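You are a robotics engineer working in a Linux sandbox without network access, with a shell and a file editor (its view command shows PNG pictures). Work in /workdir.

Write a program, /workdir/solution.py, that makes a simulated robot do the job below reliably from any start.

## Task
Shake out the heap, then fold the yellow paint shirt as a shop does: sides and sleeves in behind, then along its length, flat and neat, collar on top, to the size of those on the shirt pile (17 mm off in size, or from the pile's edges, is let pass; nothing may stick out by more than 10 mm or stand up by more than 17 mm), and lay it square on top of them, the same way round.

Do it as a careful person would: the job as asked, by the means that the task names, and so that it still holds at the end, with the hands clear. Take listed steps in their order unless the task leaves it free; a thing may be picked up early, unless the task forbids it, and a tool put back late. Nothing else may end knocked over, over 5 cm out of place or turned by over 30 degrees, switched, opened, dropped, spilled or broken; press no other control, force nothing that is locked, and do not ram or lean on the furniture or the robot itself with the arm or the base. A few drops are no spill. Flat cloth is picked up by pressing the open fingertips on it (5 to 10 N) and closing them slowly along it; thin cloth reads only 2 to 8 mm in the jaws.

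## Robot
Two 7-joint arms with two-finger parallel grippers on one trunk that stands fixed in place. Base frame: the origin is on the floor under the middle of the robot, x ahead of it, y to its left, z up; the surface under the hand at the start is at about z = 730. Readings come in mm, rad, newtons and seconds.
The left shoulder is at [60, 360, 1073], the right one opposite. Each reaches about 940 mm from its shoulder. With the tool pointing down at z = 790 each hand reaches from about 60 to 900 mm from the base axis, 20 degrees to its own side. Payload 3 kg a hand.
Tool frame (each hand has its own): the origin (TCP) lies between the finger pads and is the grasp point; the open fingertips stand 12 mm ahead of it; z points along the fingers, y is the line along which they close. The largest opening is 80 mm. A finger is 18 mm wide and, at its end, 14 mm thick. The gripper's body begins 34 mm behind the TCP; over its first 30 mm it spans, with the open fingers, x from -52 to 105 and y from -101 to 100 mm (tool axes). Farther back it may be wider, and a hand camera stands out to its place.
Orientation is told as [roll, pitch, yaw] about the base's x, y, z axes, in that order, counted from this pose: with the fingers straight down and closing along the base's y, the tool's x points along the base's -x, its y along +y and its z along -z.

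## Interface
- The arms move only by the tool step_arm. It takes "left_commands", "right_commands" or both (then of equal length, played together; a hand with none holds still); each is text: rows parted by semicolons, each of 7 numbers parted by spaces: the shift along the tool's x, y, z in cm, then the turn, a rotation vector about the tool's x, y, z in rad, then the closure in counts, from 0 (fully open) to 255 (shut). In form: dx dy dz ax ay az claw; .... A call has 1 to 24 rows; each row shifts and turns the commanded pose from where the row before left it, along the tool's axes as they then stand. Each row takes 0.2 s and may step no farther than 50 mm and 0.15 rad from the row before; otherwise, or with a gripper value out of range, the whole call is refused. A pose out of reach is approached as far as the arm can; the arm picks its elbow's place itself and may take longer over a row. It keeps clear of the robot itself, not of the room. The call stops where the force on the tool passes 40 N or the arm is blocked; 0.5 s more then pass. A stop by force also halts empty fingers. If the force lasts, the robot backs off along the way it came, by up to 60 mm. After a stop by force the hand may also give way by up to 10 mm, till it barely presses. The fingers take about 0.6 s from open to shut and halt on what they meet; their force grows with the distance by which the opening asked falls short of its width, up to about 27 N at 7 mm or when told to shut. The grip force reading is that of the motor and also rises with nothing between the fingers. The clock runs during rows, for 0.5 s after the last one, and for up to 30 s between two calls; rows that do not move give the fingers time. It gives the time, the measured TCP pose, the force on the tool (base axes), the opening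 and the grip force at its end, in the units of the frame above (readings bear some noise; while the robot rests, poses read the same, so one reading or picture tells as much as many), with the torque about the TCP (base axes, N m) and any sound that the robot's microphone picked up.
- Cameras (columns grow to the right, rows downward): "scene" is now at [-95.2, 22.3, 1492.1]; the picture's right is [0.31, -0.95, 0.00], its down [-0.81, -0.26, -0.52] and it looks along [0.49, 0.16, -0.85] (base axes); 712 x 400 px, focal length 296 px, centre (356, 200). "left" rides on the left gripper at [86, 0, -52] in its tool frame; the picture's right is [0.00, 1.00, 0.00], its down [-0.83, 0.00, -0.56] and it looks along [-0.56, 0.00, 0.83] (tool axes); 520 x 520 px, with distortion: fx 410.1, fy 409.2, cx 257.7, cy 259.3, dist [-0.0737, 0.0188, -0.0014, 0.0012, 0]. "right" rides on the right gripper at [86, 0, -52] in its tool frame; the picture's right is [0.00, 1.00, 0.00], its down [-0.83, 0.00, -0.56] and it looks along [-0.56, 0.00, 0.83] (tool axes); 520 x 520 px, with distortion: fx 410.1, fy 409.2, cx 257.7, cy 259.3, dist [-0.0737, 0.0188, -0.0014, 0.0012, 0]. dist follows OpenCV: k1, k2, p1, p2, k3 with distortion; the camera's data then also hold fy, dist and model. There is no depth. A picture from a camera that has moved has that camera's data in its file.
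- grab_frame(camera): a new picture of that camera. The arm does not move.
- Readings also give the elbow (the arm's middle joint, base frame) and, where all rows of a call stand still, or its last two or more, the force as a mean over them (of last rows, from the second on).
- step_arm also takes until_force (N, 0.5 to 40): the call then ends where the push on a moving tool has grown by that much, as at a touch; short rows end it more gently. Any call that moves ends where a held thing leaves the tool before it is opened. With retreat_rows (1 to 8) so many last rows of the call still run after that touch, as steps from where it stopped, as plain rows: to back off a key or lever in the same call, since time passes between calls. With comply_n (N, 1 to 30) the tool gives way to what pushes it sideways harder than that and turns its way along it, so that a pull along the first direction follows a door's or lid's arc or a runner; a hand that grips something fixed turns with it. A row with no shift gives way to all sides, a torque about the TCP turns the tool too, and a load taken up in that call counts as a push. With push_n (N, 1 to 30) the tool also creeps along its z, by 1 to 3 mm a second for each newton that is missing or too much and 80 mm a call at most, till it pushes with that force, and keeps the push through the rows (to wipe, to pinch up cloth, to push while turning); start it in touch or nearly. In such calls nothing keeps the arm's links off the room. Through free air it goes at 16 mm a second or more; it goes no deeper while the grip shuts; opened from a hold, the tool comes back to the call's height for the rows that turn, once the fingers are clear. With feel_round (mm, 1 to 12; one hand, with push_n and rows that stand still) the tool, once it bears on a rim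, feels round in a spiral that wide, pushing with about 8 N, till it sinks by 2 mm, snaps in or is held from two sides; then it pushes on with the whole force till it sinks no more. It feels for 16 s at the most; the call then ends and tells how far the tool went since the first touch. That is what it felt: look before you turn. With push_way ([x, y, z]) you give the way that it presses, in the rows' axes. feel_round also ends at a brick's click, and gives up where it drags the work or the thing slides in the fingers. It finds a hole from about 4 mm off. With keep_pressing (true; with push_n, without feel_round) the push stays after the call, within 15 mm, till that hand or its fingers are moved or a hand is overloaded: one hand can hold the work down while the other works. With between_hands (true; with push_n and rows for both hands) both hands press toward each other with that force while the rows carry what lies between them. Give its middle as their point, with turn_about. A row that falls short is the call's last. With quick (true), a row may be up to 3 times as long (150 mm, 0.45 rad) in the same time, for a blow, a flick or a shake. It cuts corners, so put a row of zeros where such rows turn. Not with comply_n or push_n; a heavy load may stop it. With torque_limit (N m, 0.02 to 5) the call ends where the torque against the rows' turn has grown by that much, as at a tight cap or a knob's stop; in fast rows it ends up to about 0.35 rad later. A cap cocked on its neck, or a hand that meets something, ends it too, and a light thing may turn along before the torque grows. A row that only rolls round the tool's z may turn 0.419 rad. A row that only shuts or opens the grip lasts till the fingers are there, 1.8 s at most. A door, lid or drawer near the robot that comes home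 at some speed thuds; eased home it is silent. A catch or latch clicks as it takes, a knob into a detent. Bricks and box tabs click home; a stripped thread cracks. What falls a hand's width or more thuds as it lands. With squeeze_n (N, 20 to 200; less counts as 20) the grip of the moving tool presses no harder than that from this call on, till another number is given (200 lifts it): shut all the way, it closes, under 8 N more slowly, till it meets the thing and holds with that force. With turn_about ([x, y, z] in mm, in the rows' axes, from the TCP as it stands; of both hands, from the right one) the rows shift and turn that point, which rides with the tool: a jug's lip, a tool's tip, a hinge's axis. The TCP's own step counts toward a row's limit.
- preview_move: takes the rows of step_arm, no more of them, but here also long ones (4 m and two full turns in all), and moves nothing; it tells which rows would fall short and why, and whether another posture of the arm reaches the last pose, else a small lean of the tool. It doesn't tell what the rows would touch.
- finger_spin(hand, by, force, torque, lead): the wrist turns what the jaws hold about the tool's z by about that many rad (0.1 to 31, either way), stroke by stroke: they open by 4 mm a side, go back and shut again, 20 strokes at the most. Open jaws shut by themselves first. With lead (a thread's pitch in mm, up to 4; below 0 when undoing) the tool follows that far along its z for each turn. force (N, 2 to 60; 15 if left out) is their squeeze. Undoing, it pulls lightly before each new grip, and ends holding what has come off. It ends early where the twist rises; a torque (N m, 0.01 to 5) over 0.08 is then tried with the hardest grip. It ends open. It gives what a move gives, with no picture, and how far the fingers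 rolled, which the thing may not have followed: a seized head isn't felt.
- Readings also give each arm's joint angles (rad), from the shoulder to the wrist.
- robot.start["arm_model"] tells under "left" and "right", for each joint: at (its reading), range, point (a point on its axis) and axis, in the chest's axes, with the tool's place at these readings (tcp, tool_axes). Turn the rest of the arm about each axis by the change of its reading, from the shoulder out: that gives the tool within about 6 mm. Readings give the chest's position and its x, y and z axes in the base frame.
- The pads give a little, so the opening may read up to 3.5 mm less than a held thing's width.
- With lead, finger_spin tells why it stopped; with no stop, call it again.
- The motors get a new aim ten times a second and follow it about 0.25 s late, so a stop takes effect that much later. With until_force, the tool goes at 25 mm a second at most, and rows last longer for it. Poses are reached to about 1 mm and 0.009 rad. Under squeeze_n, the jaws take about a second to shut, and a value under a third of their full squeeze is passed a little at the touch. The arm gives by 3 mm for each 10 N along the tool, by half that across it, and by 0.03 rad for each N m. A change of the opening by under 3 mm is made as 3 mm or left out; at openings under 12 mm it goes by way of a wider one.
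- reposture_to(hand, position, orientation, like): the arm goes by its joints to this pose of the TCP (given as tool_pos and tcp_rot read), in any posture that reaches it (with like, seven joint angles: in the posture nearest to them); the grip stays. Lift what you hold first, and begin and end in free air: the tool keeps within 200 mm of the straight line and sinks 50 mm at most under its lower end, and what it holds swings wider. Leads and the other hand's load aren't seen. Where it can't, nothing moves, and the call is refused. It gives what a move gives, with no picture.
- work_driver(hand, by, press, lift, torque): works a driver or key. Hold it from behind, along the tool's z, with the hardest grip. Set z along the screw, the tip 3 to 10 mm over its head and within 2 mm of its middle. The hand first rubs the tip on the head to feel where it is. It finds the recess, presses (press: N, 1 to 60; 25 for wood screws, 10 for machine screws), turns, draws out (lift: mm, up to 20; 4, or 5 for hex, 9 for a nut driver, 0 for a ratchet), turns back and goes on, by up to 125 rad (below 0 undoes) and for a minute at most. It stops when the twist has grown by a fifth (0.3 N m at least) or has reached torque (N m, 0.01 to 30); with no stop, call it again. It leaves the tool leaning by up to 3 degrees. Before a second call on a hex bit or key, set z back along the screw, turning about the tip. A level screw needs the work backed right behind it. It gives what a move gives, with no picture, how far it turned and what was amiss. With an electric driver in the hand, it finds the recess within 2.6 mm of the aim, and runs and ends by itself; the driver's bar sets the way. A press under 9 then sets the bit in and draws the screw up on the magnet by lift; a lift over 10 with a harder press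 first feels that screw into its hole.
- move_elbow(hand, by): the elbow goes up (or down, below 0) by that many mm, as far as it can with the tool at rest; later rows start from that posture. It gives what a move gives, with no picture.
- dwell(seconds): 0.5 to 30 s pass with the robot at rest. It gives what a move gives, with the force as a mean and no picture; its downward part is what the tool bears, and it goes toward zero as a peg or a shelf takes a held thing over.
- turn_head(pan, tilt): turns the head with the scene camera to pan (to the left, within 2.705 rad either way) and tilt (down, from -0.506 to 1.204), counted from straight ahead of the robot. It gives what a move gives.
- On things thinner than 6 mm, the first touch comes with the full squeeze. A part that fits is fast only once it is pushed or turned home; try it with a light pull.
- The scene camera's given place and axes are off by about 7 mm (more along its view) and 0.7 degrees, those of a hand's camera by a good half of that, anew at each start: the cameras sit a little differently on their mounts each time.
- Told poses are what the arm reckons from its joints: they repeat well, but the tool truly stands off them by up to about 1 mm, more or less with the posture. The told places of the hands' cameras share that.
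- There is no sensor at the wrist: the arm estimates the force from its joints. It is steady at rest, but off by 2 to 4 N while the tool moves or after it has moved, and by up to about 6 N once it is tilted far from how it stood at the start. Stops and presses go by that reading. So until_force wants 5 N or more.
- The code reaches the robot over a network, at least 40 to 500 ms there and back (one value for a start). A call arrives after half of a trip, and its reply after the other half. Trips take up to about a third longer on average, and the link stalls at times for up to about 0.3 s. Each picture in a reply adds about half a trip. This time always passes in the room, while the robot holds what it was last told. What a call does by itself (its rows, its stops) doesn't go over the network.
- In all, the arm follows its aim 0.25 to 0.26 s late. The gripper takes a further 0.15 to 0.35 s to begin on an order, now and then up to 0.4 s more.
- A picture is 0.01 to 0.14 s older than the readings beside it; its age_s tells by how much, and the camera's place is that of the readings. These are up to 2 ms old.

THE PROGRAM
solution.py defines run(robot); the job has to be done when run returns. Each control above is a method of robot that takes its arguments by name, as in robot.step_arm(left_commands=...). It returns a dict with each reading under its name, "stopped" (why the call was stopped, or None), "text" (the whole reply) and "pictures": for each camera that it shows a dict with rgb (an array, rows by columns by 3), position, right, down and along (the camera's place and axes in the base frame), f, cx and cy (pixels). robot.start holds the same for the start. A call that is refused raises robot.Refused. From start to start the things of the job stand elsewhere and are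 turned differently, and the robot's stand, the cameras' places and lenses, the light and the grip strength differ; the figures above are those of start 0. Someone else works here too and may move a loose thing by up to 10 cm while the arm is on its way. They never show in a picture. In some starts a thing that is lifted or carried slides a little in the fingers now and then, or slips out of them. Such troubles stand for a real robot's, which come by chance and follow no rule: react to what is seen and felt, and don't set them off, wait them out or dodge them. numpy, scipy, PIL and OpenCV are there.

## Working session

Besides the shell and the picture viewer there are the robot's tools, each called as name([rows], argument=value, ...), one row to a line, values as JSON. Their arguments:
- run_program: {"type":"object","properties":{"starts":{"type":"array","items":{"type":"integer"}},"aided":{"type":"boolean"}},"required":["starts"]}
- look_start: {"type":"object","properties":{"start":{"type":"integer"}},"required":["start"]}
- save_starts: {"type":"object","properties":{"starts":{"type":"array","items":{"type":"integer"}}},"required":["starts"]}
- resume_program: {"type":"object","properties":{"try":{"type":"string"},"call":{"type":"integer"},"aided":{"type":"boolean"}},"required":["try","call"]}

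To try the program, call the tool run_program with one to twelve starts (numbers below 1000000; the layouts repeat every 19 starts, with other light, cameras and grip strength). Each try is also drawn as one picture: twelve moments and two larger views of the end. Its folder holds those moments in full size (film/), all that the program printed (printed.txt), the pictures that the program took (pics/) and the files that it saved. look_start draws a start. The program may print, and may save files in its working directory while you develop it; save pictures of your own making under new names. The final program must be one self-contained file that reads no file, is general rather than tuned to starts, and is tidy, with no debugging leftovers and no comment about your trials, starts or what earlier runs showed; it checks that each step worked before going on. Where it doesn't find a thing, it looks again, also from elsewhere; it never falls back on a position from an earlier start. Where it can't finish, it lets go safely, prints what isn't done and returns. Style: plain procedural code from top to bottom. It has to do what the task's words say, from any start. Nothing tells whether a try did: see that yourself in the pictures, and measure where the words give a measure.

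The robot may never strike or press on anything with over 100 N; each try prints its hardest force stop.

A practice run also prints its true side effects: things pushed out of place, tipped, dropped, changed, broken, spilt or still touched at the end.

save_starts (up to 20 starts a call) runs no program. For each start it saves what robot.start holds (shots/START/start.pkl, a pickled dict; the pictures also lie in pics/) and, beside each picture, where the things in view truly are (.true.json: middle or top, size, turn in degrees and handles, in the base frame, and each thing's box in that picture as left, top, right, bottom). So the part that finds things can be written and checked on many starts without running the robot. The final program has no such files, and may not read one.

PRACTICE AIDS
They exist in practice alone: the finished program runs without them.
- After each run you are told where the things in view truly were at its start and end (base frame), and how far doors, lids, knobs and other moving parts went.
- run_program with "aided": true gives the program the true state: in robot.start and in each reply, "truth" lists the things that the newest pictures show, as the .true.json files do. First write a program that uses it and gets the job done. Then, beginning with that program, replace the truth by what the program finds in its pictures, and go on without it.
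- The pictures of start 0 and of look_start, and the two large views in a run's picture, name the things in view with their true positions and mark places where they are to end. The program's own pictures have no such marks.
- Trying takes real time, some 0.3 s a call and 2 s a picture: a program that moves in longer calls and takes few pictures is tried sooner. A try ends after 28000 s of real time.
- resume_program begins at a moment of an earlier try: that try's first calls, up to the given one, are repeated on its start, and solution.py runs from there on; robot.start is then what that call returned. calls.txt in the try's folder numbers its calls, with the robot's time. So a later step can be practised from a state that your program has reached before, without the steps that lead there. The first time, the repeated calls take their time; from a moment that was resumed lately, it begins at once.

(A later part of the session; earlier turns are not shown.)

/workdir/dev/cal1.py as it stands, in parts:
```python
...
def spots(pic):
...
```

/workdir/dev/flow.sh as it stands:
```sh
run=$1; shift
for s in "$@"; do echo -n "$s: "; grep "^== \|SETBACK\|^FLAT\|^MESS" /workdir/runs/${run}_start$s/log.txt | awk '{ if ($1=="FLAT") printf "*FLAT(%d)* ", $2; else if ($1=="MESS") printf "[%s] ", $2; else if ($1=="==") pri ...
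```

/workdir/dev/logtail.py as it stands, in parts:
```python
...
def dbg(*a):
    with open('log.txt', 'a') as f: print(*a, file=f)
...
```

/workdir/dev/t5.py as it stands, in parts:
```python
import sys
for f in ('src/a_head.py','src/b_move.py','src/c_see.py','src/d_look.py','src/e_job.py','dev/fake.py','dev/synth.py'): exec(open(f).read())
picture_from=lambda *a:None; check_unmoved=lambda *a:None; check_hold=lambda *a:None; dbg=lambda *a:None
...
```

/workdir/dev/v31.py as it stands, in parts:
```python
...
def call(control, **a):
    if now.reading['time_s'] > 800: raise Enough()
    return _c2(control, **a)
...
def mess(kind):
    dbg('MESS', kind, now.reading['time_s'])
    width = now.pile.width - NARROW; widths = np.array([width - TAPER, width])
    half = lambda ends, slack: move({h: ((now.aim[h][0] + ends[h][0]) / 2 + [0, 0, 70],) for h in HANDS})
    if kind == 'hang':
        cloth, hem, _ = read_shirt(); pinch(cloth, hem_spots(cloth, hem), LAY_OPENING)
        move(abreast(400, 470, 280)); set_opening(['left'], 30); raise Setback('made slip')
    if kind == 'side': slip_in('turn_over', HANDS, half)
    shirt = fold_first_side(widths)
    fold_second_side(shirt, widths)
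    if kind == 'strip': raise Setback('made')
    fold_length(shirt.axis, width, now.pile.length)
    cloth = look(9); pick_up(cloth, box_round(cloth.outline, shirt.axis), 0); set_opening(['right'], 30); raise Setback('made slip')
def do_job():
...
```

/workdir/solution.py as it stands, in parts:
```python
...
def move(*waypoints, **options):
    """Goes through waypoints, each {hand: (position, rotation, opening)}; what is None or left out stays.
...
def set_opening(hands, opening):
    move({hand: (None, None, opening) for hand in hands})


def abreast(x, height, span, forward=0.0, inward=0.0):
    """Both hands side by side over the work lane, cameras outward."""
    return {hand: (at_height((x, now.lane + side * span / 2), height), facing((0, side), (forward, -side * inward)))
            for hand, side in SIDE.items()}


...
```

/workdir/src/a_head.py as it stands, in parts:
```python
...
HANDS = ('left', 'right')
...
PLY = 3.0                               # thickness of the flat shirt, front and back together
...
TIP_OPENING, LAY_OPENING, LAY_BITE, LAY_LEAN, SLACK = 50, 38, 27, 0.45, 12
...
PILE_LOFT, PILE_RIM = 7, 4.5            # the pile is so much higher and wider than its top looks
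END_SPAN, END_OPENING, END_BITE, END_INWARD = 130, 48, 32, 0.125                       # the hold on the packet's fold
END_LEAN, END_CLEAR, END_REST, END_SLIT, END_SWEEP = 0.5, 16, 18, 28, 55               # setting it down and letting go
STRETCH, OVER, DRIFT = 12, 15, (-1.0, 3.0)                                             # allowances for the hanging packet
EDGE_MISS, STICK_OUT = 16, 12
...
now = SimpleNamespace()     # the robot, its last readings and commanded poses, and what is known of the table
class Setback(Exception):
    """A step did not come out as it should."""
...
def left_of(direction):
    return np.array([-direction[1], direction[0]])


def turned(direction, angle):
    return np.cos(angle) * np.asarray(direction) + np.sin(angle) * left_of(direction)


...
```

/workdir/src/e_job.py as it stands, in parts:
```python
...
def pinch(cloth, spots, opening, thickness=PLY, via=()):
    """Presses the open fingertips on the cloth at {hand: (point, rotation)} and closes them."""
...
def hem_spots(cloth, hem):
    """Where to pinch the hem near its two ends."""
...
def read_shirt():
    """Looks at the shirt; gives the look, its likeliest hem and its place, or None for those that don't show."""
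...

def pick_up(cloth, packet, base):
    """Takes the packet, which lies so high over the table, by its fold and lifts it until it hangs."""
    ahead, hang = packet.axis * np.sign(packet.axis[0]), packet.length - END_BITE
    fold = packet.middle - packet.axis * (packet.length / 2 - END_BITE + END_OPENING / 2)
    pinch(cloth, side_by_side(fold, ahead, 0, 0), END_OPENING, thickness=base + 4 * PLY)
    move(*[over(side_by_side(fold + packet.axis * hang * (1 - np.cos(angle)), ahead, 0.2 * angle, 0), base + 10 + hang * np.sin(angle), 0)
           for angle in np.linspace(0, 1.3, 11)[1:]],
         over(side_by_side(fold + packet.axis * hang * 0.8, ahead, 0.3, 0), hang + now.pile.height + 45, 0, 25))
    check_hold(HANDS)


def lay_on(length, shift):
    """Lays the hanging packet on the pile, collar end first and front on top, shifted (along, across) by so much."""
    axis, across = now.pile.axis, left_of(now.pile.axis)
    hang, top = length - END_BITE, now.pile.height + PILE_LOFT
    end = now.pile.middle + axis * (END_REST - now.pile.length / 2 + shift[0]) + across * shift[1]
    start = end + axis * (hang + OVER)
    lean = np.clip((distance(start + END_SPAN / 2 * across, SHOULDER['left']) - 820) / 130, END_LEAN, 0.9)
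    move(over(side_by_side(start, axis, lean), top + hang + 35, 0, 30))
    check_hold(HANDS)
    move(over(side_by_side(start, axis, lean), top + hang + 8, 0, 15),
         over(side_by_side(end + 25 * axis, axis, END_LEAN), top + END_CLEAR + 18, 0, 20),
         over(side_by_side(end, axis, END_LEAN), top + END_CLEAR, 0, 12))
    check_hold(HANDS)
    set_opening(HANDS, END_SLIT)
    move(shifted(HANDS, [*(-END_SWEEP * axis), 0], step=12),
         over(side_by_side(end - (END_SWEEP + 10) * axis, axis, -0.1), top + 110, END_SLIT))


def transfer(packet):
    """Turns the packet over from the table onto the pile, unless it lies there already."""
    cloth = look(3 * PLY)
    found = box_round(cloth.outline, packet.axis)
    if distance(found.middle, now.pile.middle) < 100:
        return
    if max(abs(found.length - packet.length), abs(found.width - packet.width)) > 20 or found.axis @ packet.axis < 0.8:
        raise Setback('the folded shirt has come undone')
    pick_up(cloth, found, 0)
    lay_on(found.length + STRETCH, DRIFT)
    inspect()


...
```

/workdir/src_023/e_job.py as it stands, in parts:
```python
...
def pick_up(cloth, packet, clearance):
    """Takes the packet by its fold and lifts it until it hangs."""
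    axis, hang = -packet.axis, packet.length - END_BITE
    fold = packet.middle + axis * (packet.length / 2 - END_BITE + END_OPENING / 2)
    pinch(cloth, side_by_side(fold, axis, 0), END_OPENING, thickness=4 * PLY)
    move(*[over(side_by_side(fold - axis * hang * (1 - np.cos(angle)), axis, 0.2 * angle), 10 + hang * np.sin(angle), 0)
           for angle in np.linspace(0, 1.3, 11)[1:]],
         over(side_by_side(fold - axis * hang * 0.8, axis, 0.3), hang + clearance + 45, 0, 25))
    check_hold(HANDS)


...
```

View /tmp/s.png

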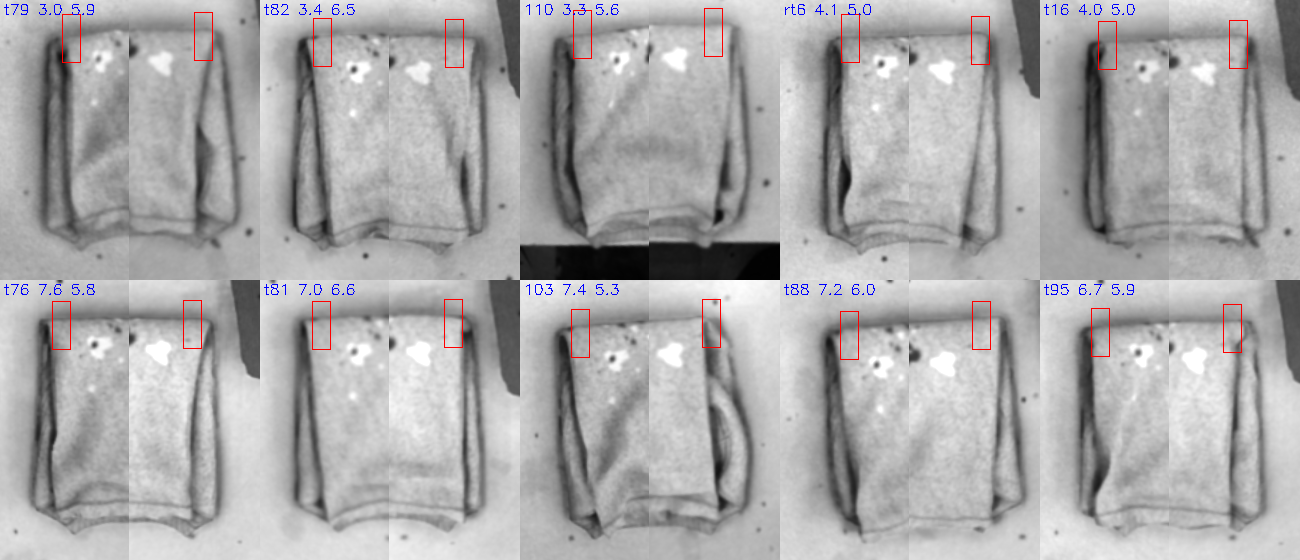

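```bash
cd /workdir && cp -r src src_032 && python - <<'E'
p='src/e_job.py'; s=open(p).read()
def rep(a,b,n=1):
    global s
    assert s.count(a)==n,(a,s.count(a)); s=s.replace(a,b)
rep('''def lay_on(length, shift):
    """Lays the hanging packet on the pile, collar end first and front on top, shifted (along, across) by so much."""
    axis, across = now.pile.axis, left_of(now.pile.axis)
    hang, top = length - END_BITE, now.pile.height + PILE_LOFT
    end = now.pile.middle + axis * (END_REST - now.pile.length / 2 + shift[0]) + across * shift[1]
''','''def lay_on(length):
    """Lays the hanging packet of this length on the middle of the pile, collar end first and front on top."""
    axis = turned(now.pile.axis, SKEW)
    across, hang, top = left_of(axis), length - END_BITE, now.pile.height + PILE_LOFT
    end = now.pile.middle + axis * (END_REST - length / 2) + across * DRIFT
''')
rep("lay_on(found.length + STRETCH, DRIFT)","lay_on(found.length + STRETCH)")
rep('''def pick_up(cloth, packet, base):
    """Takes the packet, which lies so high over the table, by its fold and lifts it until it hangs."""''','''def pick_up(cloth, packet):
    """Takes the packet by its fold and lifts it until it hangs."""''')
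rep("thickness=base + 4 * PLY","thickness=4 * PLY")
rep("base + 10 + hang","10 + hang")
rep("pick_up(cloth, found, 0)","pick_up(cloth, found)")
open(p,'w').write(s)
p='src/a_head.py'; s=open(p).read()
rep("= 0.5, 16, 18, 28, 55               #","= 0.5, 16, 21.5, 28, 55             #")
rep("STRETCH, OVER, DRIFT = 12, 15, (-1.0, 3.0)                                             #","STRETCH, OVER, DRIFT, SKEW = 12, 15, 4.5, 0.025                                        #")
open(p,'w').write(s)
E
sed -i 's/shirt.axis), 0); set_opening/shirt.axis)); set_opening/' dev/v31.py
cat > dev/v33.py <<'E'
def mess(kind):
    dbg('MESS', kind, now.reading['time_s'])
    cloth, hem, _ = read_shirt(); pinch(cloth, hem_spots(cloth, hem), LAY_OPENING)
    if kind in ('hang', 'packet'):
        move(abreast(400, 470, 280)); set_opening(['left' if kind == 'hang' else 'right'], 30)
    else:
        move(abreast(520, 470, 200)); set_opening(HANDS, 30)
    raise Setback('made slip')
_t2 = lay_by_tips
def lay_by_tips(cloth, number):
    dbg('== N%d' % number); _t2(cloth, number)
E
dev/mk.sh dev/logtail.py dev/snaps.py dev/v31.py dev/v33.py; sed -i 's/> 800: raise Enough/> 600: raise Enough/' solution.py; cp solution.py /tmp/rec.py
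```

```text
(no output)
```

run_program(starts=[0,1,2,3,4,6,7,8,9,13,15,18], aided=true)

```text
start 0: the program ran to its end; ended at 601 s after 381 calls; force stops 0; side effects: shirt is still touched; picture: runs/033_start0/film.png
truly, at the start (base frame, mm): yellow paint shirt middle [385.0, 59.0, 762.0], its own corners (two of the hem, then the upper outer ends) [[464.0, 63.0, 731.0], [392.0, 54.0, 731.0], [336.0, 157.0, 731.0], [440.0, -18.0, 731.0]], the middle of its top edge [301.0, 81.0, 735.0], 20% lying open; laundry tray middle [623.0, 414.0, 755.0], turned -12.0 degrees; folded purple paint shirt middle [666.0, -536.0, 761.0], turned -82.0 degrees
truly, at the end (base frame, mm): yellow paint shirt middle [396.0, -33.0, 1131.0], its own corners (two of the hem, then the upper outer ends) [[378.0, -39.0, 1052.0], [405.0, -224.0, 1178.0], [363.0, -44.0, 1012.0], [432.0, 61.0, 1093.0]], the middle of its top edge [395.0, 120.0, 1178.0], 21% lying open

start 1: the program ran to its end; ended at 602 s after 345 calls; force stops 0; side effects: none; picture: runs/033_start1/film.png
truly, at the start (base frame, mm): yellow paint shirt middle [441.0, 77.0, 762.0], its own corners (two of the hem, then the upper outer ends) [[362.0, 73.0, 731.0], [434.0, 82.0, 731.0], [490.0, -21.0, 731.0], [386.0, 154.0, 731.0]], the middle of its top edge [525.0, 55.0, 735.0], 20% lying open; laundry tray middle [647.0, 418.0, 755.0], turned -15.0 degrees
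truly, at the end (base frame, mm): yellow paint shirt middle [497.0, -37.0, 736.0], its own corners (two of the hem, then the upper outer ends) [[718.0, 121.0, 732.0], [715.0, -174.0, 744.0], [437.0, -204.0, 732.0], [438.0, 112.0, 731.0]], the middle of its top edge [293.0, -30.0, 733.0], 89% lying open

start 2: the program ran to its end; ended at 604 s after 338 calls; force stops 0; side effects: shirt is still touched; picture: runs/033_start2/film.png
truly, at the start (base frame, mm): yellow paint shirt middle [391.0, 27.0, 762.0], its own corners (two of the hem, then the upper outer ends) [[312.0, 23.0, 731.0], [384.0, 32.0, 731.0], [440.0, -71.0, 731.0], [336.0, 104.0, 731.0]], the middle of its top edge [475.0, 5.0, 735.0], 20% lying open; laundry tray middle [654.0, 416.0, 755.0], turned 1.0 degrees
truly, at the end (base frame, mm): yellow paint shirt middle [518.0, -49.0, 739.0], its own corners (two of the hem, then the upper outer ends) [[588.0, -137.0, 746.0], [693.0, 133.0, 740.0], [686.0, -178.0, 739.0], [292.0, -51.0, 749.0]], the middle of its top edge [454.0, -178.0, 732.0], 51% lying open; folded purple paint shirt middle [579.0, -509.0, 761.0], turned -123.0 degrees; folded teal paint shirt middle [572.0, -511.0, 740.0], turned -126.0 degrees

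start 3: the program ran to its end; ended at 601 s after 357 calls; force stops 0; side effects: shirt is still touched; picture: runs/033_start3/film.png
truly, at the start (base frame, mm): yellow paint shirt middle [485.0, 9.0, 762.0], its own corners (two of the hem, then the upper outer ends) [[564.0, 13.0, 731.0], [492.0, 4.0, 731.0], [436.0, 107.0, 731.0], [540.0, -68.0, 731.0]], the middle of its top edge [401.0, 31.0, 735.0], 20% lying open; laundry tray middle [727.0, 397.0, 755.0], turned 5.0 degrees; folded purple paint shirt middle [726.0, -529.0, 761.0], turned -56.0 degrees; folded teal paint shirt middle [728.0, -540.0, 740.0], turned -59.0 degrees
truly, at the end (base frame, mm): yellow paint shirt middle [505.0, -80.0, 965.0], its own corners (two of the hem, then the upper outer ends) [[453.0, -100.0, 732.0], [559.0, -83.0, 893.0], [496.0, -136.0, 1218.0], [481.0, -27.0, 764.0]], the middle of its top edge [458.0, -124.0, 1005.0], 10% lying open

start 4: the program ran to its end; ended at 601 s after 355 calls; force stops 0; side effects: none; picture: runs/033_start4/film.png
truly, at the start (base frame, mm): yellow paint shirt middle [391.0, 27.0, 762.0], its own corners (two of the hem, then the upper outer ends) [[312.0, 23.0, 731.0], [384.0, 32.0, 731.0], [440.0, -71.0, 731.0], [336.0, 104.0, 731.0]], the middle of its top edge [475.0, 5.0, 735.0], 20% lying open; laundry tray middle [590.0, 397.0, 755.0], turned 10.0 degrees; folded purple paint shirt middle [647.0, -500.0, 761.0], turned -77.0 degrees; folded teal paint shirt middle [650.0, -502.0, 740.0], turned -79.0 degrees
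truly, at the end (base frame, mm): yellow paint shirt middle [507.0, -53.0, 755.0], its own corners (two of the hem, then the upper outer ends) [[554.0, 109.0, 751.0], [534.0, -186.0, 772.0], [524.0, -206.0, 731.0], [507.0, 103.0, 731.0]], the middle of its top edge [505.0, -68.0, 731.0], 22% lying open

start 6: the program ran to its end; ended at 604 s after 355 calls; force stops 0; side effects: shirt is still touched; picture: runs/033_start6/film.png
truly, at the start (base frame, mm): yellow paint shirt middle [441.0, 27.0, 762.0], its own corners (two of the hem, then the upper outer ends) [[362.0, 23.0, 731.0], [434.0, 32.0, 731.0], [490.0, -71.0, 731.0], [386.0, 104.0, 731.0]], the middle of its top edge [525.0, 5.0, 735.0], 20% lying open; laundry tray middle [669.0, 366.0, 755.0], turned 13.0 degrees
truly, at the end (base frame, mm): yellow paint shirt middle [411.0, -40.0, 994.0], its own corners (two of the hem, then the upper outer ends) [[386.0, 60.0, 1171.0], [392.0, -190.0, 1205.0], [480.0, -212.0, 870.0], [388.0, 113.0, 877.0]], the middle of its top edge [423.0, -26.0, 792.0], 16% lying open

start 7: the program ran to its end; ended at 600 s after 354 calls; force stops 0; side effects: shirt is still touched; picture: runs/033_start7/film.png
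truly, at the start (base frame, mm): yellow paint shirt middle [391.0, 27.0, 762.0], its own corners (two of the hem, then the upper outer ends) [[312.0, 23.0, 731.0], [384.0, 32.0, 731.0], [440.0, -71.0, 731.0], [336.0, 104.0, 731.0]], the middle of its top edge [475.0, 5.0, 735.0], 20% lying open; laundry tray middle [565.0, 417.0, 755.0], turned 1.0 degrees; folded purple paint shirt middle [691.0, -539.0, 761.0], turned -105.0 degrees
truly, at the end (base frame, mm): yellow paint shirt middle [403.0, -19.0, 1156.0], its own corners (two of the hem, then the upper outer ends) [[417.0, 136.0, 1130.0], [424.0, 6.0, 974.0], [380.0, -223.0, 1167.0], [388.0, 158.0, 1205.0]], the middle of its top edge [367.0, -107.0, 1178.0], 19% lying open

start 8: the program ran to its end; ended at 602 s after 337 calls; force stops 0; side effects: shirt is still touched; picture: runs/033_start8/film.png
truly, at the start (base frame, mm): yellow paint shirt middle [491.0, 77.0, 762.0], its own corners (two of the hem, then the upper outer ends) [[412.0, 73.0, 731.0], [484.0, 82.0, 731.0], [540.0, -21.0, 731.0], [436.0, 154.0, 731.0]], the middle of its top edge [575.0, 55.0, 735.0], 20% lying open; folded purple paint shirt middle [820.0, -499.0, 761.0], turned -79.0 degrees; folded teal paint shirt middle [822.0, -501.0, 740.0], turned -81.0 degrees
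truly, at the end (base frame, mm): yellow paint shirt middle [532.0, -62.0, 739.0], its own corners (two of the hem, then the upper outer ends) [[737.0, 107.0, 787.0], [728.0, -204.0, 797.0], [426.0, -245.0, 731.0], [418.0, 171.0, 734.0]], the middle of its top edge [336.0, -69.0, 732.0], 92% lying open; folded purple paint shirt middle [820.0, -499.0, 761.0], turned -79.0 degrees; folded teal paint shirt middle [822.0, -501.0, 740.0], turned -81.0 degrees; laundry tray middle [742.0, 440.0, 755.0], turned 0.0 degrees

start 9: the program ran to its end; ended at 601 s after 347 calls; force stops 0; side effects: none; picture: runs/033_start9/film.png
truly, at the start (base frame, mm): yellow paint shirt middle [391.0, 27.0, 762.0], its own corners (two of the hem, then the upper outer ends) [[312.0, 23.0, 731.0], [384.0, 32.0, 731.0], [440.0, -71.0, 731.0], [336.0, 104.0, 731.0]], the middle of its top edge [475.0, 5.0, 735.0], 20% lying open; laundry tray middle [611.0, 386.0, 755.0], turned 3.0 degrees; folded purple paint shirt middle [592.0, -507.0, 761.0], turned -57.0 degrees; folded teal paint shirt middle [595.0, -518.0, 740.0], turned -60.0 degrees
truly, at the end (base frame, mm): yellow paint shirt middle [615.0, -10.0, 740.0], its own corners (two of the hem, then the upper outer ends) [[607.0, 85.0, 736.0], [704.0, 201.0, 745.0], [407.0, 62.0, 731.0], [671.0, -190.0, 748.0]], the middle of its top edge [510.0, -169.0, 732.0], 61% lying open; laundry tray middle [611.0, 386.0, 755.0], turned 3.0 degrees; folded purple paint shirt middle [592.0, -507.0, 761.0], turned -57.0 degrees; folded teal paint shirt middle [595.0, -518.0, 740.0], turned -60.0 degrees

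start 13: the program ran to its end; ended at 602 s after 348 calls; force stops 0; side effects: none; picture: runs/033_start13/film.png
truly, at the start (base frame, mm): yellow paint shirt middle [491.0, 27.0, 762.0], its own corners (two of the hem, then the upper outer ends) [[412.0, 23.0, 731.0], [484.0, 32.0, 731.0], [540.0, -71.0, 731.0], [436.0, 104.0, 731.0]], the middle of its top edge [575.0, 5.0, 735.0], 20% lying open; laundry tray middle [749.0, 381.0, 755.0], turned -5.0 degrees
truly, at the end (base frame, mm): yellow paint shirt middle [542.0, -75.0, 739.0], its own corners (two of the hem, then the upper outer ends) [[778.0, 25.0, 733.0], [674.0, -261.0, 732.0], [427.0, -204.0, 731.0], [531.0, 85.0, 742.0]], the middle of its top edge [399.0, -57.0, 753.0], 66% lying open; folded purple paint shirt middle [662.0, -500.0, 761.0], turned -111.0 degrees; folded teal paint shirt middle [656.0, -504.0, 740.0], turned -114.0 degrees

start 15: the program ran to its end; ended at 601 s after 305 calls; force stops 0; side effects: none; picture: runs/033_start15/film.png
truly, at the start (base frame, mm): yellow paint shirt middle [541.0, 27.0, 762.0], its own corners (two of the hem, then the upper outer ends) [[462.0, 22.0, 731.0], [534.0, 31.0, 731.0], [590.0, -71.0, 731.0], [486.0, 104.0, 731.0]], the middle of its top edge [625.0, 5.0, 735.0], 20% lying open
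truly, at the end (base frame, mm): yellow paint shirt middle [748.0, -66.0, 740.0], its own corners (two of the hem, then the upper outer ends) [[585.0, -68.0, 734.0], [737.0, -245.0, 732.0], [777.0, -285.0, 739.0], [759.0, 199.0, 735.0]], the middle of its top edge [706.0, -46.0, 750.0], 48% lying open; folded purple paint shirt middle [812.0, -539.0, 761.0], turned -113.0 degrees; folded teal paint shirt middle [806.0, -541.0, 740.0], turned -116.0 degrees

start 18: the program ran to its end; ended at 604 s after 348 calls; force stops 0; side effects: shirt is still touched; picture: runs/033_start18/film.png
truly, at the start (base frame, mm): yellow paint shirt middle [441.0, 127.0, 762.0], its own corners (two of the hem, then the upper outer ends) [[362.0, 123.0, 731.0], [434.0, 132.0, 731.0], [490.0, 29.0, 731.0], [386.0, 204.0, 731.0]], the middle of its top edge [525.0, 105.0, 735.0], 20% lying open; laundry tray middle [721.0, 492.0, 755.0], turned 4.0 degrees
truly, at the end (base frame, mm): yellow paint shirt middle [444.0, -186.0, 763.0], its own corners (two of the hem, then the upper outer ends) [[440.0, -188.0, 778.0], [472.0, -203.0, 837.0], [415.0, -205.0, 751.0], [423.0, -95.0, 731.0]], the middle of its top edge [488.0, -238.0, 732.0], 16% lying open; folded purple paint shirt middle [614.0, -483.0, 761.0], turned -100.0 degrees; folded teal paint shirt middle [610.0, -496.0, 740.0], turned -102.0 degrees
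```

```bash
cd /workdir; bash dev/flow.sh 033 0 1 2 3 4 6 7 8 9 13 15 18 | grep . | sed 's/spread_out //g; s/ T tr tr S/t/g; s/ T S//g; s/ W / /g'
```

```text
0: N0 R H *FLAT(98)* [hang] N1 H *FLAT(62)* [side] H H *FLAT(59)* [strip] H H H H H *FLAT(148)* [packet] N1 N2t 
1: N0 H H *FLAT(99)* [side] H N1 N2t H N3 N4t N5 H H H 
2: N0 H *FLAT(71)* [strip] H H N1 H *FLAT(134)* [packet] N1 N2t N3 N4t R N5 
3: N0 R H *FLAT(99)* [packet] N1 T <<T: a move was out of reach>> N2t lay_by_hem N3 lay_by_hem N4t R H R H *FLAT(347)* [hang] N1 <<S: a move was out of reach>> N2 T tr tr 
4: N0 H *FLAT(71)* [hang] N1 H R H H *FLAT(151)* [side] N1 H N2t N3 H H H *FLAT(290)* [strip] 
6: N0 H *FLAT(76)* [strip] N1 H H *FLAT(102)* [packet] N1 T <<T: stopped in row 2 (left hand): the arm was blocked (upper arm>> N2t N3 H *FLAT(175)* [hang] N1 H H H H 
7: N0 H *FLAT(68)* [packet] N1 <<S: stopped in row 14 (right hand): the held thing left the tool>> N2t R N3 H H H H H *FLAT(347)* [hang] N1 T <<T: a move was out of reach>> N2t 
8: N0 H *FLAT(72)* [hang] N1 T <<T: a move was out of reach>> N2t N3 N4t lay_by_hem N5 N6t H R H 
9: N0 H *FLAT(70)* [side] H H N1 H *FLAT(126)* [strip] N1 N2t N3 R N4t N5 N6 T tr 
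13: N0 H *FLAT(64)* [side] N1 R R N2t N3 N4t N5 lay_by_hem N6t N7 R 
15: N0 H H *FLAT(115)* [packet] N1 T <<T: stopped in row 9 (left hand): the arm was blocked (forearm o>> N2t N3 R H *FLAT(240)* [hang] N1 N2t 
18: N0 H *FLAT(72)* [strip] N1 N2t H R H *FLAT(219)* [packet] N1 T <<T: a move was out of reach>> N2t N3 R H *FLAT(217)* [hang] 
```

```bash
cd /workdir && for s in 3 6 7 8 15 18; do grep -B6 -m1 "SETBACK lay_by_tips\|SETBACK shake_and_lay" runs/033_start$s/log.txt | grep -v "     T \|SETBACK" | tail -4 | cut -c1-330; echo; done; grep -B6 "SETBACK shake_and_lay a move" runs/033_start3/log.txt | grep -v "     T " | cut -c1-250
```

```text
[96] t=154.2 real=866 step_arm  lay_by_tips>lay_by_tips>pinch
     l [427.1, 45.9, 873.4] aim [416.6  34.8 852. ] F [0.1, 9.5, 5.7] w 49.6 q [ 0.1  0.2  0.6  2.5 -0.2  0.5  0.9] ey 301.0
     r [510.3, -7.3, 880.2] aim [505.   23.8 852. ] F [-1.7, -10.6, -1.4] w 49.6 q [-0.4  0.8  1.2  2.1 -1.   1.  -1.3] ey -395.0
     ! right hand out of reach, approached as far as the arm can: row 14 (row 14: the arm would meet the other arm; short by 16.0 mm and 0.052 rad)

     r [560.7, -250.5, 1150.3] aim [417.4 123.7 852. ] F [-1.6, -1.3, 0.9] w 50.4 q [-1.4  0.5  1.9  2.  -0.6  1.5 -0.9] ey -461.1
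     ! the left upper arm leant on something, up to 97 N
     ! hardest press of base, trunk or arm so far: 93 N
     ! stopped in row 2 (left hand): the arm was blocked (upper arm on something outside); the commanded pose is now the measured one

[92] t=147.2 real=1033 step_arm  lay_by_tips>lay_by_tips>shake_and_lay
     l [399.7, 157.3, 1200.1] aim [ 400.  185. 1200.] F [-1.1, -2.6, -1.0] w 6.9 q [ 0.1 -0.5  0.3  2.2  0.2  1.4 -1.2] ey 349.1
     r [399.7, -255.3, 1200.7] aim [ 400. -285. 1200.] F [0.7, -0.5, -2.7] w 0.0 q [-1.6  1.   2.4  2.3 -0.6  1.7 -0.6] ey -605.1
     ! stopped in row 14 (right hand): the held thing left the tool; the commanded pose is now the measured one

     l [441.8, -85.3, 926.5] aim [ 406.7 -170.9  852. ] F [-12.0, 10.9, -1.1] w 50.2 q [ 0.4  0.4  0.5  2.  -0.3  0.8  0.7] ey 257.9
     r [517.0, -172.6, 927.2] aim [ 495.9 -141.   852. ] F [15.3, -10.2, 1.6] w 49.9 q [-1.   0.9  1.5  2.3 -1.   1.2 -2.1] ey -537.0
     ! left hand out of reach, approached as far as the arm can: row 14 (row 14: the arm would meet the other arm; short by 18.0 mm and 0.07 rad)
     ! right hand out of reach, approached as far as the arm can: row 14 (row 14: the arm would meet the other arm; short by 10.0 mm and 0.07 rad)

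     r [472.8, -60.3, 997.1] aim [395.6 112.6 852. ] F [-2.9, 4.3, 0.6] w 49.6 q [-1.1 -0.1  1.8  2.2 -0.   1.  -0.1] ey -285.0
     ! the left forearm leant on something, up to 58 N
     ! hardest press of base, trunk or arm so far: 39 N
     ! stopped in row 9 (left hand): the arm was blocked (forearm on something outside); the commanded pose is now the measured one

[221] t=375.6 real=2486 step_arm  lay_by_tips>lay_by_tips>pinch
     l [511.4, 113.2, 872.7] aim [507.3 109.3 852. ] F [0.6, 0.9, 0.7] w 49.6 q [-0.8  1.   1.4  2.2 -1.2  1.1 -1.5] ey 500.9
     r [407.8, 57.2, 893.4] aim [384.  105.4 852. ] F [-1.4, -0.7, 3.7] w 49.7 q [-1.3 -0.5  2.1  2.2  0.6  0.8  0.4] ey -159.9
     ! right hand out of reach, approached as far as the arm can: row 13 (row 13: the arm would meet the other arm; short by 32.0 mm and 0.122 rad)

== shake_and_lay 319
[320] t=540.6 real=4268 step_arm  lay_by_tips>lay_by_tips>shake_and_lay
     l [401.0, -99.6, 812.3] aim [ 400.   25. 1200.] F [-0.7, -0.5, -0.9] w 4.2 q [ 0.5  0.5  0.4  2.1 -0.4  0.6  0.7] ey 224.0
     r [524.3, -142.4, 829.9] aim [ 400. -125. 1200.] F [-1.4, -0.3, 1.6] w 7.0 q [-0.8  1.   1.3  2.2 -1.3  1.  -2.1] ey -517.1
     ! left hand out of reach, approached as far as the arm can: row 2 (row 2: the arm would meet the other arm; short by 11.0 mm and 0.0 rad)
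SETBACK shake_and_lay a move was out of reach
```

```bash
cd /workdir && python dev/rounds.py /tmp/r.png 033 0.2 MESS 1 2 8 9 13 && python -c "
from PIL import Image; print(Image.open('/tmp/r.png').size)"
```

```text
(1560, 1200)
```

```bash
cd /workdir && for s in 6 15; do grep -B32 -m1 "SETBACK lay_by_tips" runs/033_start$s/log.txt | grep -v "     T \|SETBACK\|^RES\|^KEEP\|^STATE" | tail -16 | cut -c1-200; echo; done; grep -l "leant on\|hardest press" runs/0{1,2,3}*/log.txt | tr '\n' ' '
```

```text
[151] t=254.7 real=1629 reposture_to  look>hands_up>unwind
     l [560.0, 149.8, 1150.0] aim [ 560.2  150.6 1150.1] F [-1.0, 0.8, 0.6] w 0.0 q [-0.1  0.   0.6  1.8 -0.2  1.4 -1. ] ey 322.2
     r [560.1, -250.0, 1150.1] aim [ 560. -250. 1150.] F [0.7, -0.4, -0.2] w 0.0 q [-1.4  0.5  1.9  2.  -0.6  1.5 -0.9] ey -460.1
[152] t=255.6 real=1630 reposture_to  look>hands_up>unwind
     l [560.0, 149.8, 1150.0] aim [ 560.2  150.6 1150.1] F [-1.2, 0.8, 0.5] w 0.0 q [-0.1  0.   0.6  1.8 -0.2  1.4 -1. ] ey 322.2
     r [560.1, -250.0, 1150.1] aim [ 560.1 -250.  1150.1] F [0.7, -0.4, -0.3] w 0.0 q [-1.4  0.5  1.9  2.  -0.6  1.5 -0.9] ey -460.1
[153] t=255.6 real=1632 grab_frame left read_shirt>look>picture_from
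[154] t=255.6 real=1634 grab_frame right read_shirt>look>picture_from
== N1
== lay_by_tips 154
[155] t=260.6 real=1640 step_arm  lay_by_tips>lay_by_tips>pinch
     l [557.3, 143.5, 1152.5] aim [541.8  88.8 852. ] F [-1.1, -3.9, -0.9] w 49.7 q [-0.8  0.8  1.8  1.8 -0.9  1.8 -0.6] ey 465.1
     r [560.7, -250.5, 1150.3] aim [417.4 123.7 852. ] F [-1.6, -1.3, 0.9] w 50.4 q [-1.4  0.5  1.9  2.  -0.6  1.5 -0.9] ey -461.1
     ! the left upper arm leant on something, up to 97 N
     ! hardest press of base, trunk or arm so far: 93 N
     ! stopped in row 2 (left hand): the arm was blocked (upper arm on something outside); the commanded pose is now the measured one

[97] t=179.1 real=922 reposture_to  look>hands_up>unwind
     l [560.0, 150.2, 1149.9] aim [ 560.1  150.4 1150. ] F [0.9, 0.1, 1.0] w 0.0 q [-0.1  0.   0.6  1.8 -0.2  1.4 -1. ] ey 321.8
     r [559.8, -249.4, 1150.4] aim [ 559.6 -249.6 1150.5] F [-0.6, -0.1, -0.9] w 0.0 q [-1.4  0.5  1.9  2.  -0.6  1.5 -0.9] ey -462.1
[98] t=180.1 real=923 reposture_to  look>hands_up>unwind
     l [560.0, 150.2, 1149.9] aim [ 560.1  150.4 1150. ] F [0.9, -0.1, 1.1] w 0.0 q [-0.1  0.   0.6  1.8 -0.2  1.4 -1. ] ey 321.8
     r [559.8, -249.4, 1150.4] aim [ 559.8 -249.4 1150.4] F [-0.7, -0.1, -0.9] w 0.0 q [-1.4  0.5  1.9  2.  -0.6  1.5 -0.9] ey -462.1
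[99] t=180.1 real=925 grab_frame left read_shirt>look>picture_from
[100] t=180.1 real=927 grab_frame right read_shirt>look>picture_from
== N1
== lay_by_tips 100
[101] t=185.3 real=931 step_arm  lay_by_tips>lay_by_tips>pinch
     l [536.0, 161.0, 999.2] aim [516.4 175.2 852. ] F [-0.9, -2.6, -0.6] w 49.6 q [-1.   0.5  1.6  2.2 -0.7  1.1 -1. ] ey 445.1
     r [472.8, -60.3, 997.1] aim [395.6 112.6 852. ] F [-2.9, 4.3, 0.6] w 49.6 q [-1.1 -0.1  1.8  2.2 -0.   1.  -0.1] ey -285.0
     ! the left forearm leant on something, up to 58 N
     ! hardest press of base, trunk or arm so far: 39 N
     ! stopped in row 9 (left hand): the arm was blocked (forearm on something outside); the commanded pose is now the measured one

runs/033_start15/log.txt runs/033_start6/log.txt 
```

View /tmp/r.png

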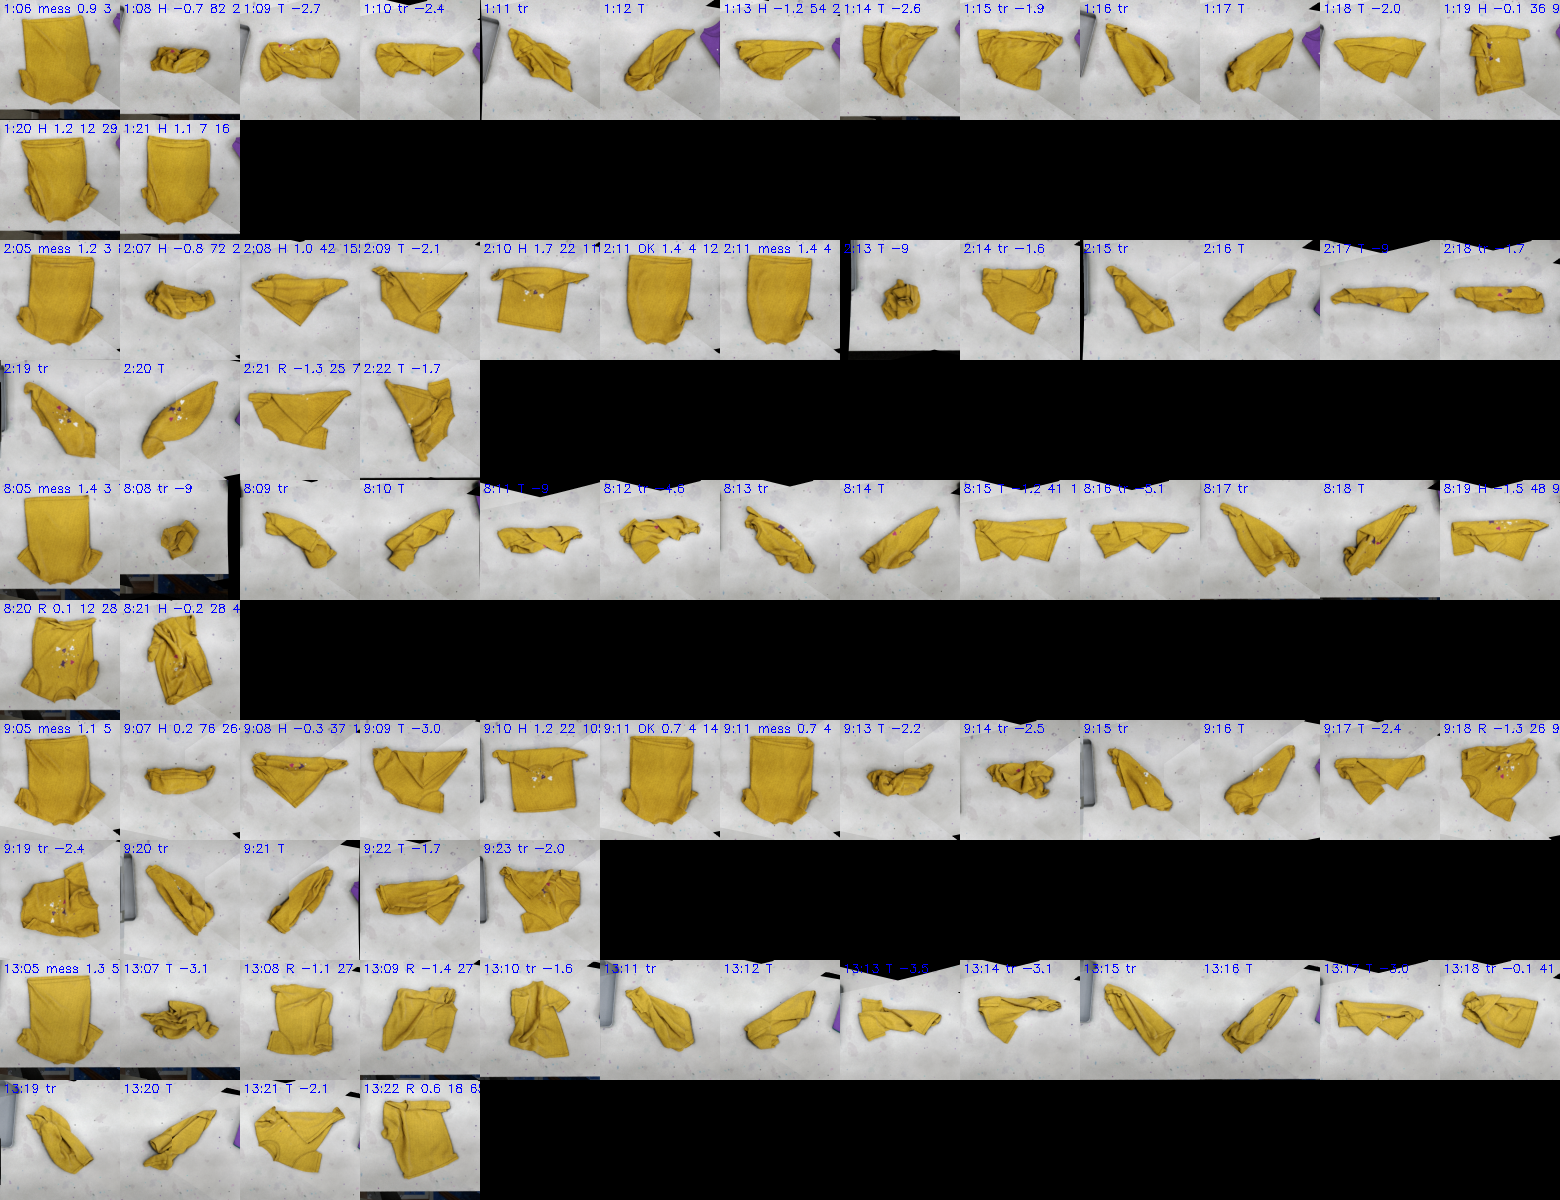

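```bash
cd /workdir && cat > dev/spots.py <<'E'
import sys,glob,re,ast,numpy as np
rows=[]
for run in sys.argv[1:]:
  for f in sorted(glob.glob(f'runs/{run}_start*/log.txt')):
    L=open(f).read().split('\n'); n=0; messed=False
    for i,l in enumerate(L):
        if l.startswith(('MESS','SETBACK')): messed=True
        if re.search(r'step_arm .*(lay_by_tips|lay_by_hem)>pinch$',l) and L[i+1].startswith('     l') and L[i+2].startswith('     r'):
            A=[np.array(re.search(r'aim \[(.*?)\]',L[i+k]).group(1).split(),float) for k in (1,2)]
            if A[0][2]<830: continue
            ey=[float(L[i+k].split()[-1]) for k in (1,2)]; q7=[float(re.search(r'q \[(.*?)\]',L[i+k]).group(1).split()[-1]) for k in (1,2)]
            bad=any('!' in L[i+k][:7] for k in (3,4))
            rows.append(('T' if 'tips' in l else 'H',messed,bad,*(A[0]-A[1])[:2],*((A[0]+A[1])/2)[:2],*ey,*q7,f.split('/')[1]))
for kind in 'TH':
  for m in (False,True):
    R=np.array([r[3:11] for r in rows if r[0]==kind and r[1]==m]); print(kind,m,len(R),'dx dy mx my eyl eyr q7l q7r'); print(np.percentile(R,[0,5,50,95,100],axis=0).round(1))
for r in sorted(rows,key=lambda r:r[4]):
    if r[1] and (r[4]<150 or r[2] or r[7]>370 or r[8]<-560): print(*[round(v) if isinstance(v,float) and abs(v)>4 else v for v in r])
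E
python -c "
import numpy as np; np.set_printoptions(suppress=True,linewidth=150)
import sys; sys.argv=['x','030','031','032','033']; exec(open('dev/spots.py').read())"; grep -h "^     l " runs/03[02]_start*/log.txt | awk '{print $NF}' | sort -n | tail -3;  grep -h "^     r " runs/03[02]_start*/log.txt | awk '{print $NF}' | sort -n | head -3
```

```text
T False 48 dx dy mx my eyl eyr q7l q7r
[[-106.9  134.8  385.2   13.   301.9 -421.1   -0.6   -0.9]
 [-105.8  143.3  386.1   14.2  302.9 -417.6   -0.6   -0.9]
 [ -99.9  146.6  436.8   23.   308.  -396.8   -0.3   -0.6]
 [ -93.5  151.1  538.4  119.4  321.6 -343.3   -0.2   -0.5]
 [ -92.5  154.3  538.8  121.2  323.8 -339.    -0.2   -0.5]]
T True 111 dx dy mx my eyl eyr q7l q7r
[[-344.1  -41.6  421.2 -223.2  203.1 -537.    -1.7   -2.1]
 [-309.    52.3  453.6 -163.1  242.5 -512.    -1.6   -1.8]
 [-236.4  280.7  590.4 -117.1  281.8 -491.1   -0.1   -1.5]
 [ 178.8  356.   665.3   63.2  347.  -370.     0.7    0.4]
 [ 281.5  386.4  703.   143.9  500.9 -159.9    1.2    0.8]]
H False 57 dx dy mx my eyl eyr q7l q7r
[[ -81.6  229.5  447.6 -115.4  266.8 -483.9   -1.4   -1.1]
 [ -55.2  248.5  449.3 -101.8  274.9 -476.4   -1.2   -1. ]
 [ -14.4  264.7  487.2  -36.8  309.9 -457.    -0.8   -0.6]
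 [  77.2  273.4  713.4  -16.2  315.5 -415.4   -0.6   -0.5]
 [  99.5  274.   785.5   -0.9  319.1 -375.8   -0.6   -0.4]]
H True 94 dx dy mx my eyl eyr q7l q7r
[[-155.7  113.1  336.8 -244.   175.  -531.1   -1.9   -1.8]
 [-101.5  181.   377.9 -118.2  274.  -497.2   -1.8   -1.2]
 [  -0.6  248.2  704.3  -50.6  304.1 -438.4   -1.    -0.8]
 [ 172.6  283.9  794.8   44.9  333.9 -353.8   -0.1    0.3]
 [ 219.8  307.4  808.6  102.6  362.  -328.     0.3    0.5]]
T True True -83 -42 474 -213 245 -529 0.9 -1.6 033_start7
T True True 124 -35 480 106 465 -461 -0.6 -0.9 033_start6
T True True -89 -30 451 -156 258 -537 0.7 -2.1 033_start8
T True True 123 3.8999999999999915 446 107 501 -160 -1.5 0.4 033_start18
T True True -88 11 461 29 301 -395 0.9 -1.3 033_start3
T True True -122 42 449 -120 240 -510 0.7 -2.1 033_start3
T True True 121 63 456 144 445 -285 -1.0 -0.1 033_start15
T True True 96 71 488 -219 203 -471 -1.7 -0.1 033_start15
T True False 65 78 431 94 351 -299 -1.2 0.8 033_start0
T True False -75 83 424 51 307 -358 0.2 -0.4 033_start7
T True True 53 86 485 -223 211 -490 -1.6 -0.2 033_start6
T True False -18 102 488 76 320 -365 -1.0 -0.7 033_start2
T True False -56 104 504 -156 237 -527 -0.2 -1.4 033_start4
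T True False -344 112 490 -102 259 -469 1.2 -1.7 033_start2
H True False -151 113 652 -244 175 -515 0.3 -1.8 033_start8
H True False -156 115 647 -40 284 -394 0.1 -1.6 031_start9
T True False -40 130 421 -186 231 -508 0.0 -0.5 033_start0
H True True 121 215 355 -3.25 308 -364 -1.4 0.1 033_start6
H True True -12 255 692 -30 313 -434 -0.9 -0.8 033_start6
T True True -321 262 624 -147 257 -464 0.6 -1.7 033_start15
H True True 9 262 694 -67 299 -459 -1.0 -0.7 033_start6
H True True -30 271 512 -15 319 -456 -0.8 -0.6 033_start6
H True True 0.30000000000001137 273 428 -28 310 -450 -0.8 -0.5 033_start6
H True True 6 276 721 -53 304 -445 -1.0 -0.8 033_start15
T True True -264 295 582 -120 277 -503 0.0 -1.6 033_start6
T True True -233 302 671 -100 293 -444 0.2 -1.6 033_start15
T True True 203 334 569 7 345 -406 -1.3 0.1 033_start6
T True True -244 348 675 -108 284 -455 -0.2 -1.6 033_start15
388.0
389.1
390.0
-681.1
-680.0
-680.0
```

```bash
cd /workdir && python - <<'E'
from PIL import Image
import glob
ims=[Image.open(sorted(glob.glob(f'runs/033_start{s}/film/*'))[k]).convert('RGB').resize((640,360)) for s in (6,15) for k in (0,3)]
W=Image.new('RGB',(1280,720))
for i,m in enumerate(ims): W.paste(m,(i%2*640,i//2*360))
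W.save('/tmp/s.png')
E
for f in runs/03[02]_start*/log.txt; do awk '/^\[/{w=$NF} /^     l /{ if ($NF>350) print w, int($NF/10)*10}' $f; done | sort | uniq -c | sort -k3,3nr | head -8;  for f in runs/03[02]_start*/log.txt; do awk '/^\[/{w=$NF} /^     r /{ if ($NF<-600) print w, int($NF/20)*20}' $f; done | sort | uniq -c | sort -k3,3n | head -8
```

```text
      1 look>hands_up>unwind 390
     11 look>hands_up>unwind 380
     18 insist>fold_second_side>fold_side 380
      2 fold_second_side>fold_side>let_go 370
      2 lay_by_tips>shake_and_lay>shake 370
      5 look>hands_up>unwind 370
      5 spread_out>lay_by_tips>shake_and_lay 370
      6 insist>fold_second_side>fold_side 370
      1 fetch_pile>push_pile>attempt -680
      2 insist>fetch_pile>push_pile -680
      3 fetch_pile>push_pile>attempt -660
      6 insist>fetch_pile>push_pile -660
      8 insist>fetch_pile>push_pile -640
      6 fetch_pile>push_pile>attempt -620
     22 insist>fetch_pile>push_pile -620
      1 fetch_pile>measure_pile>pile_pictures -600
```

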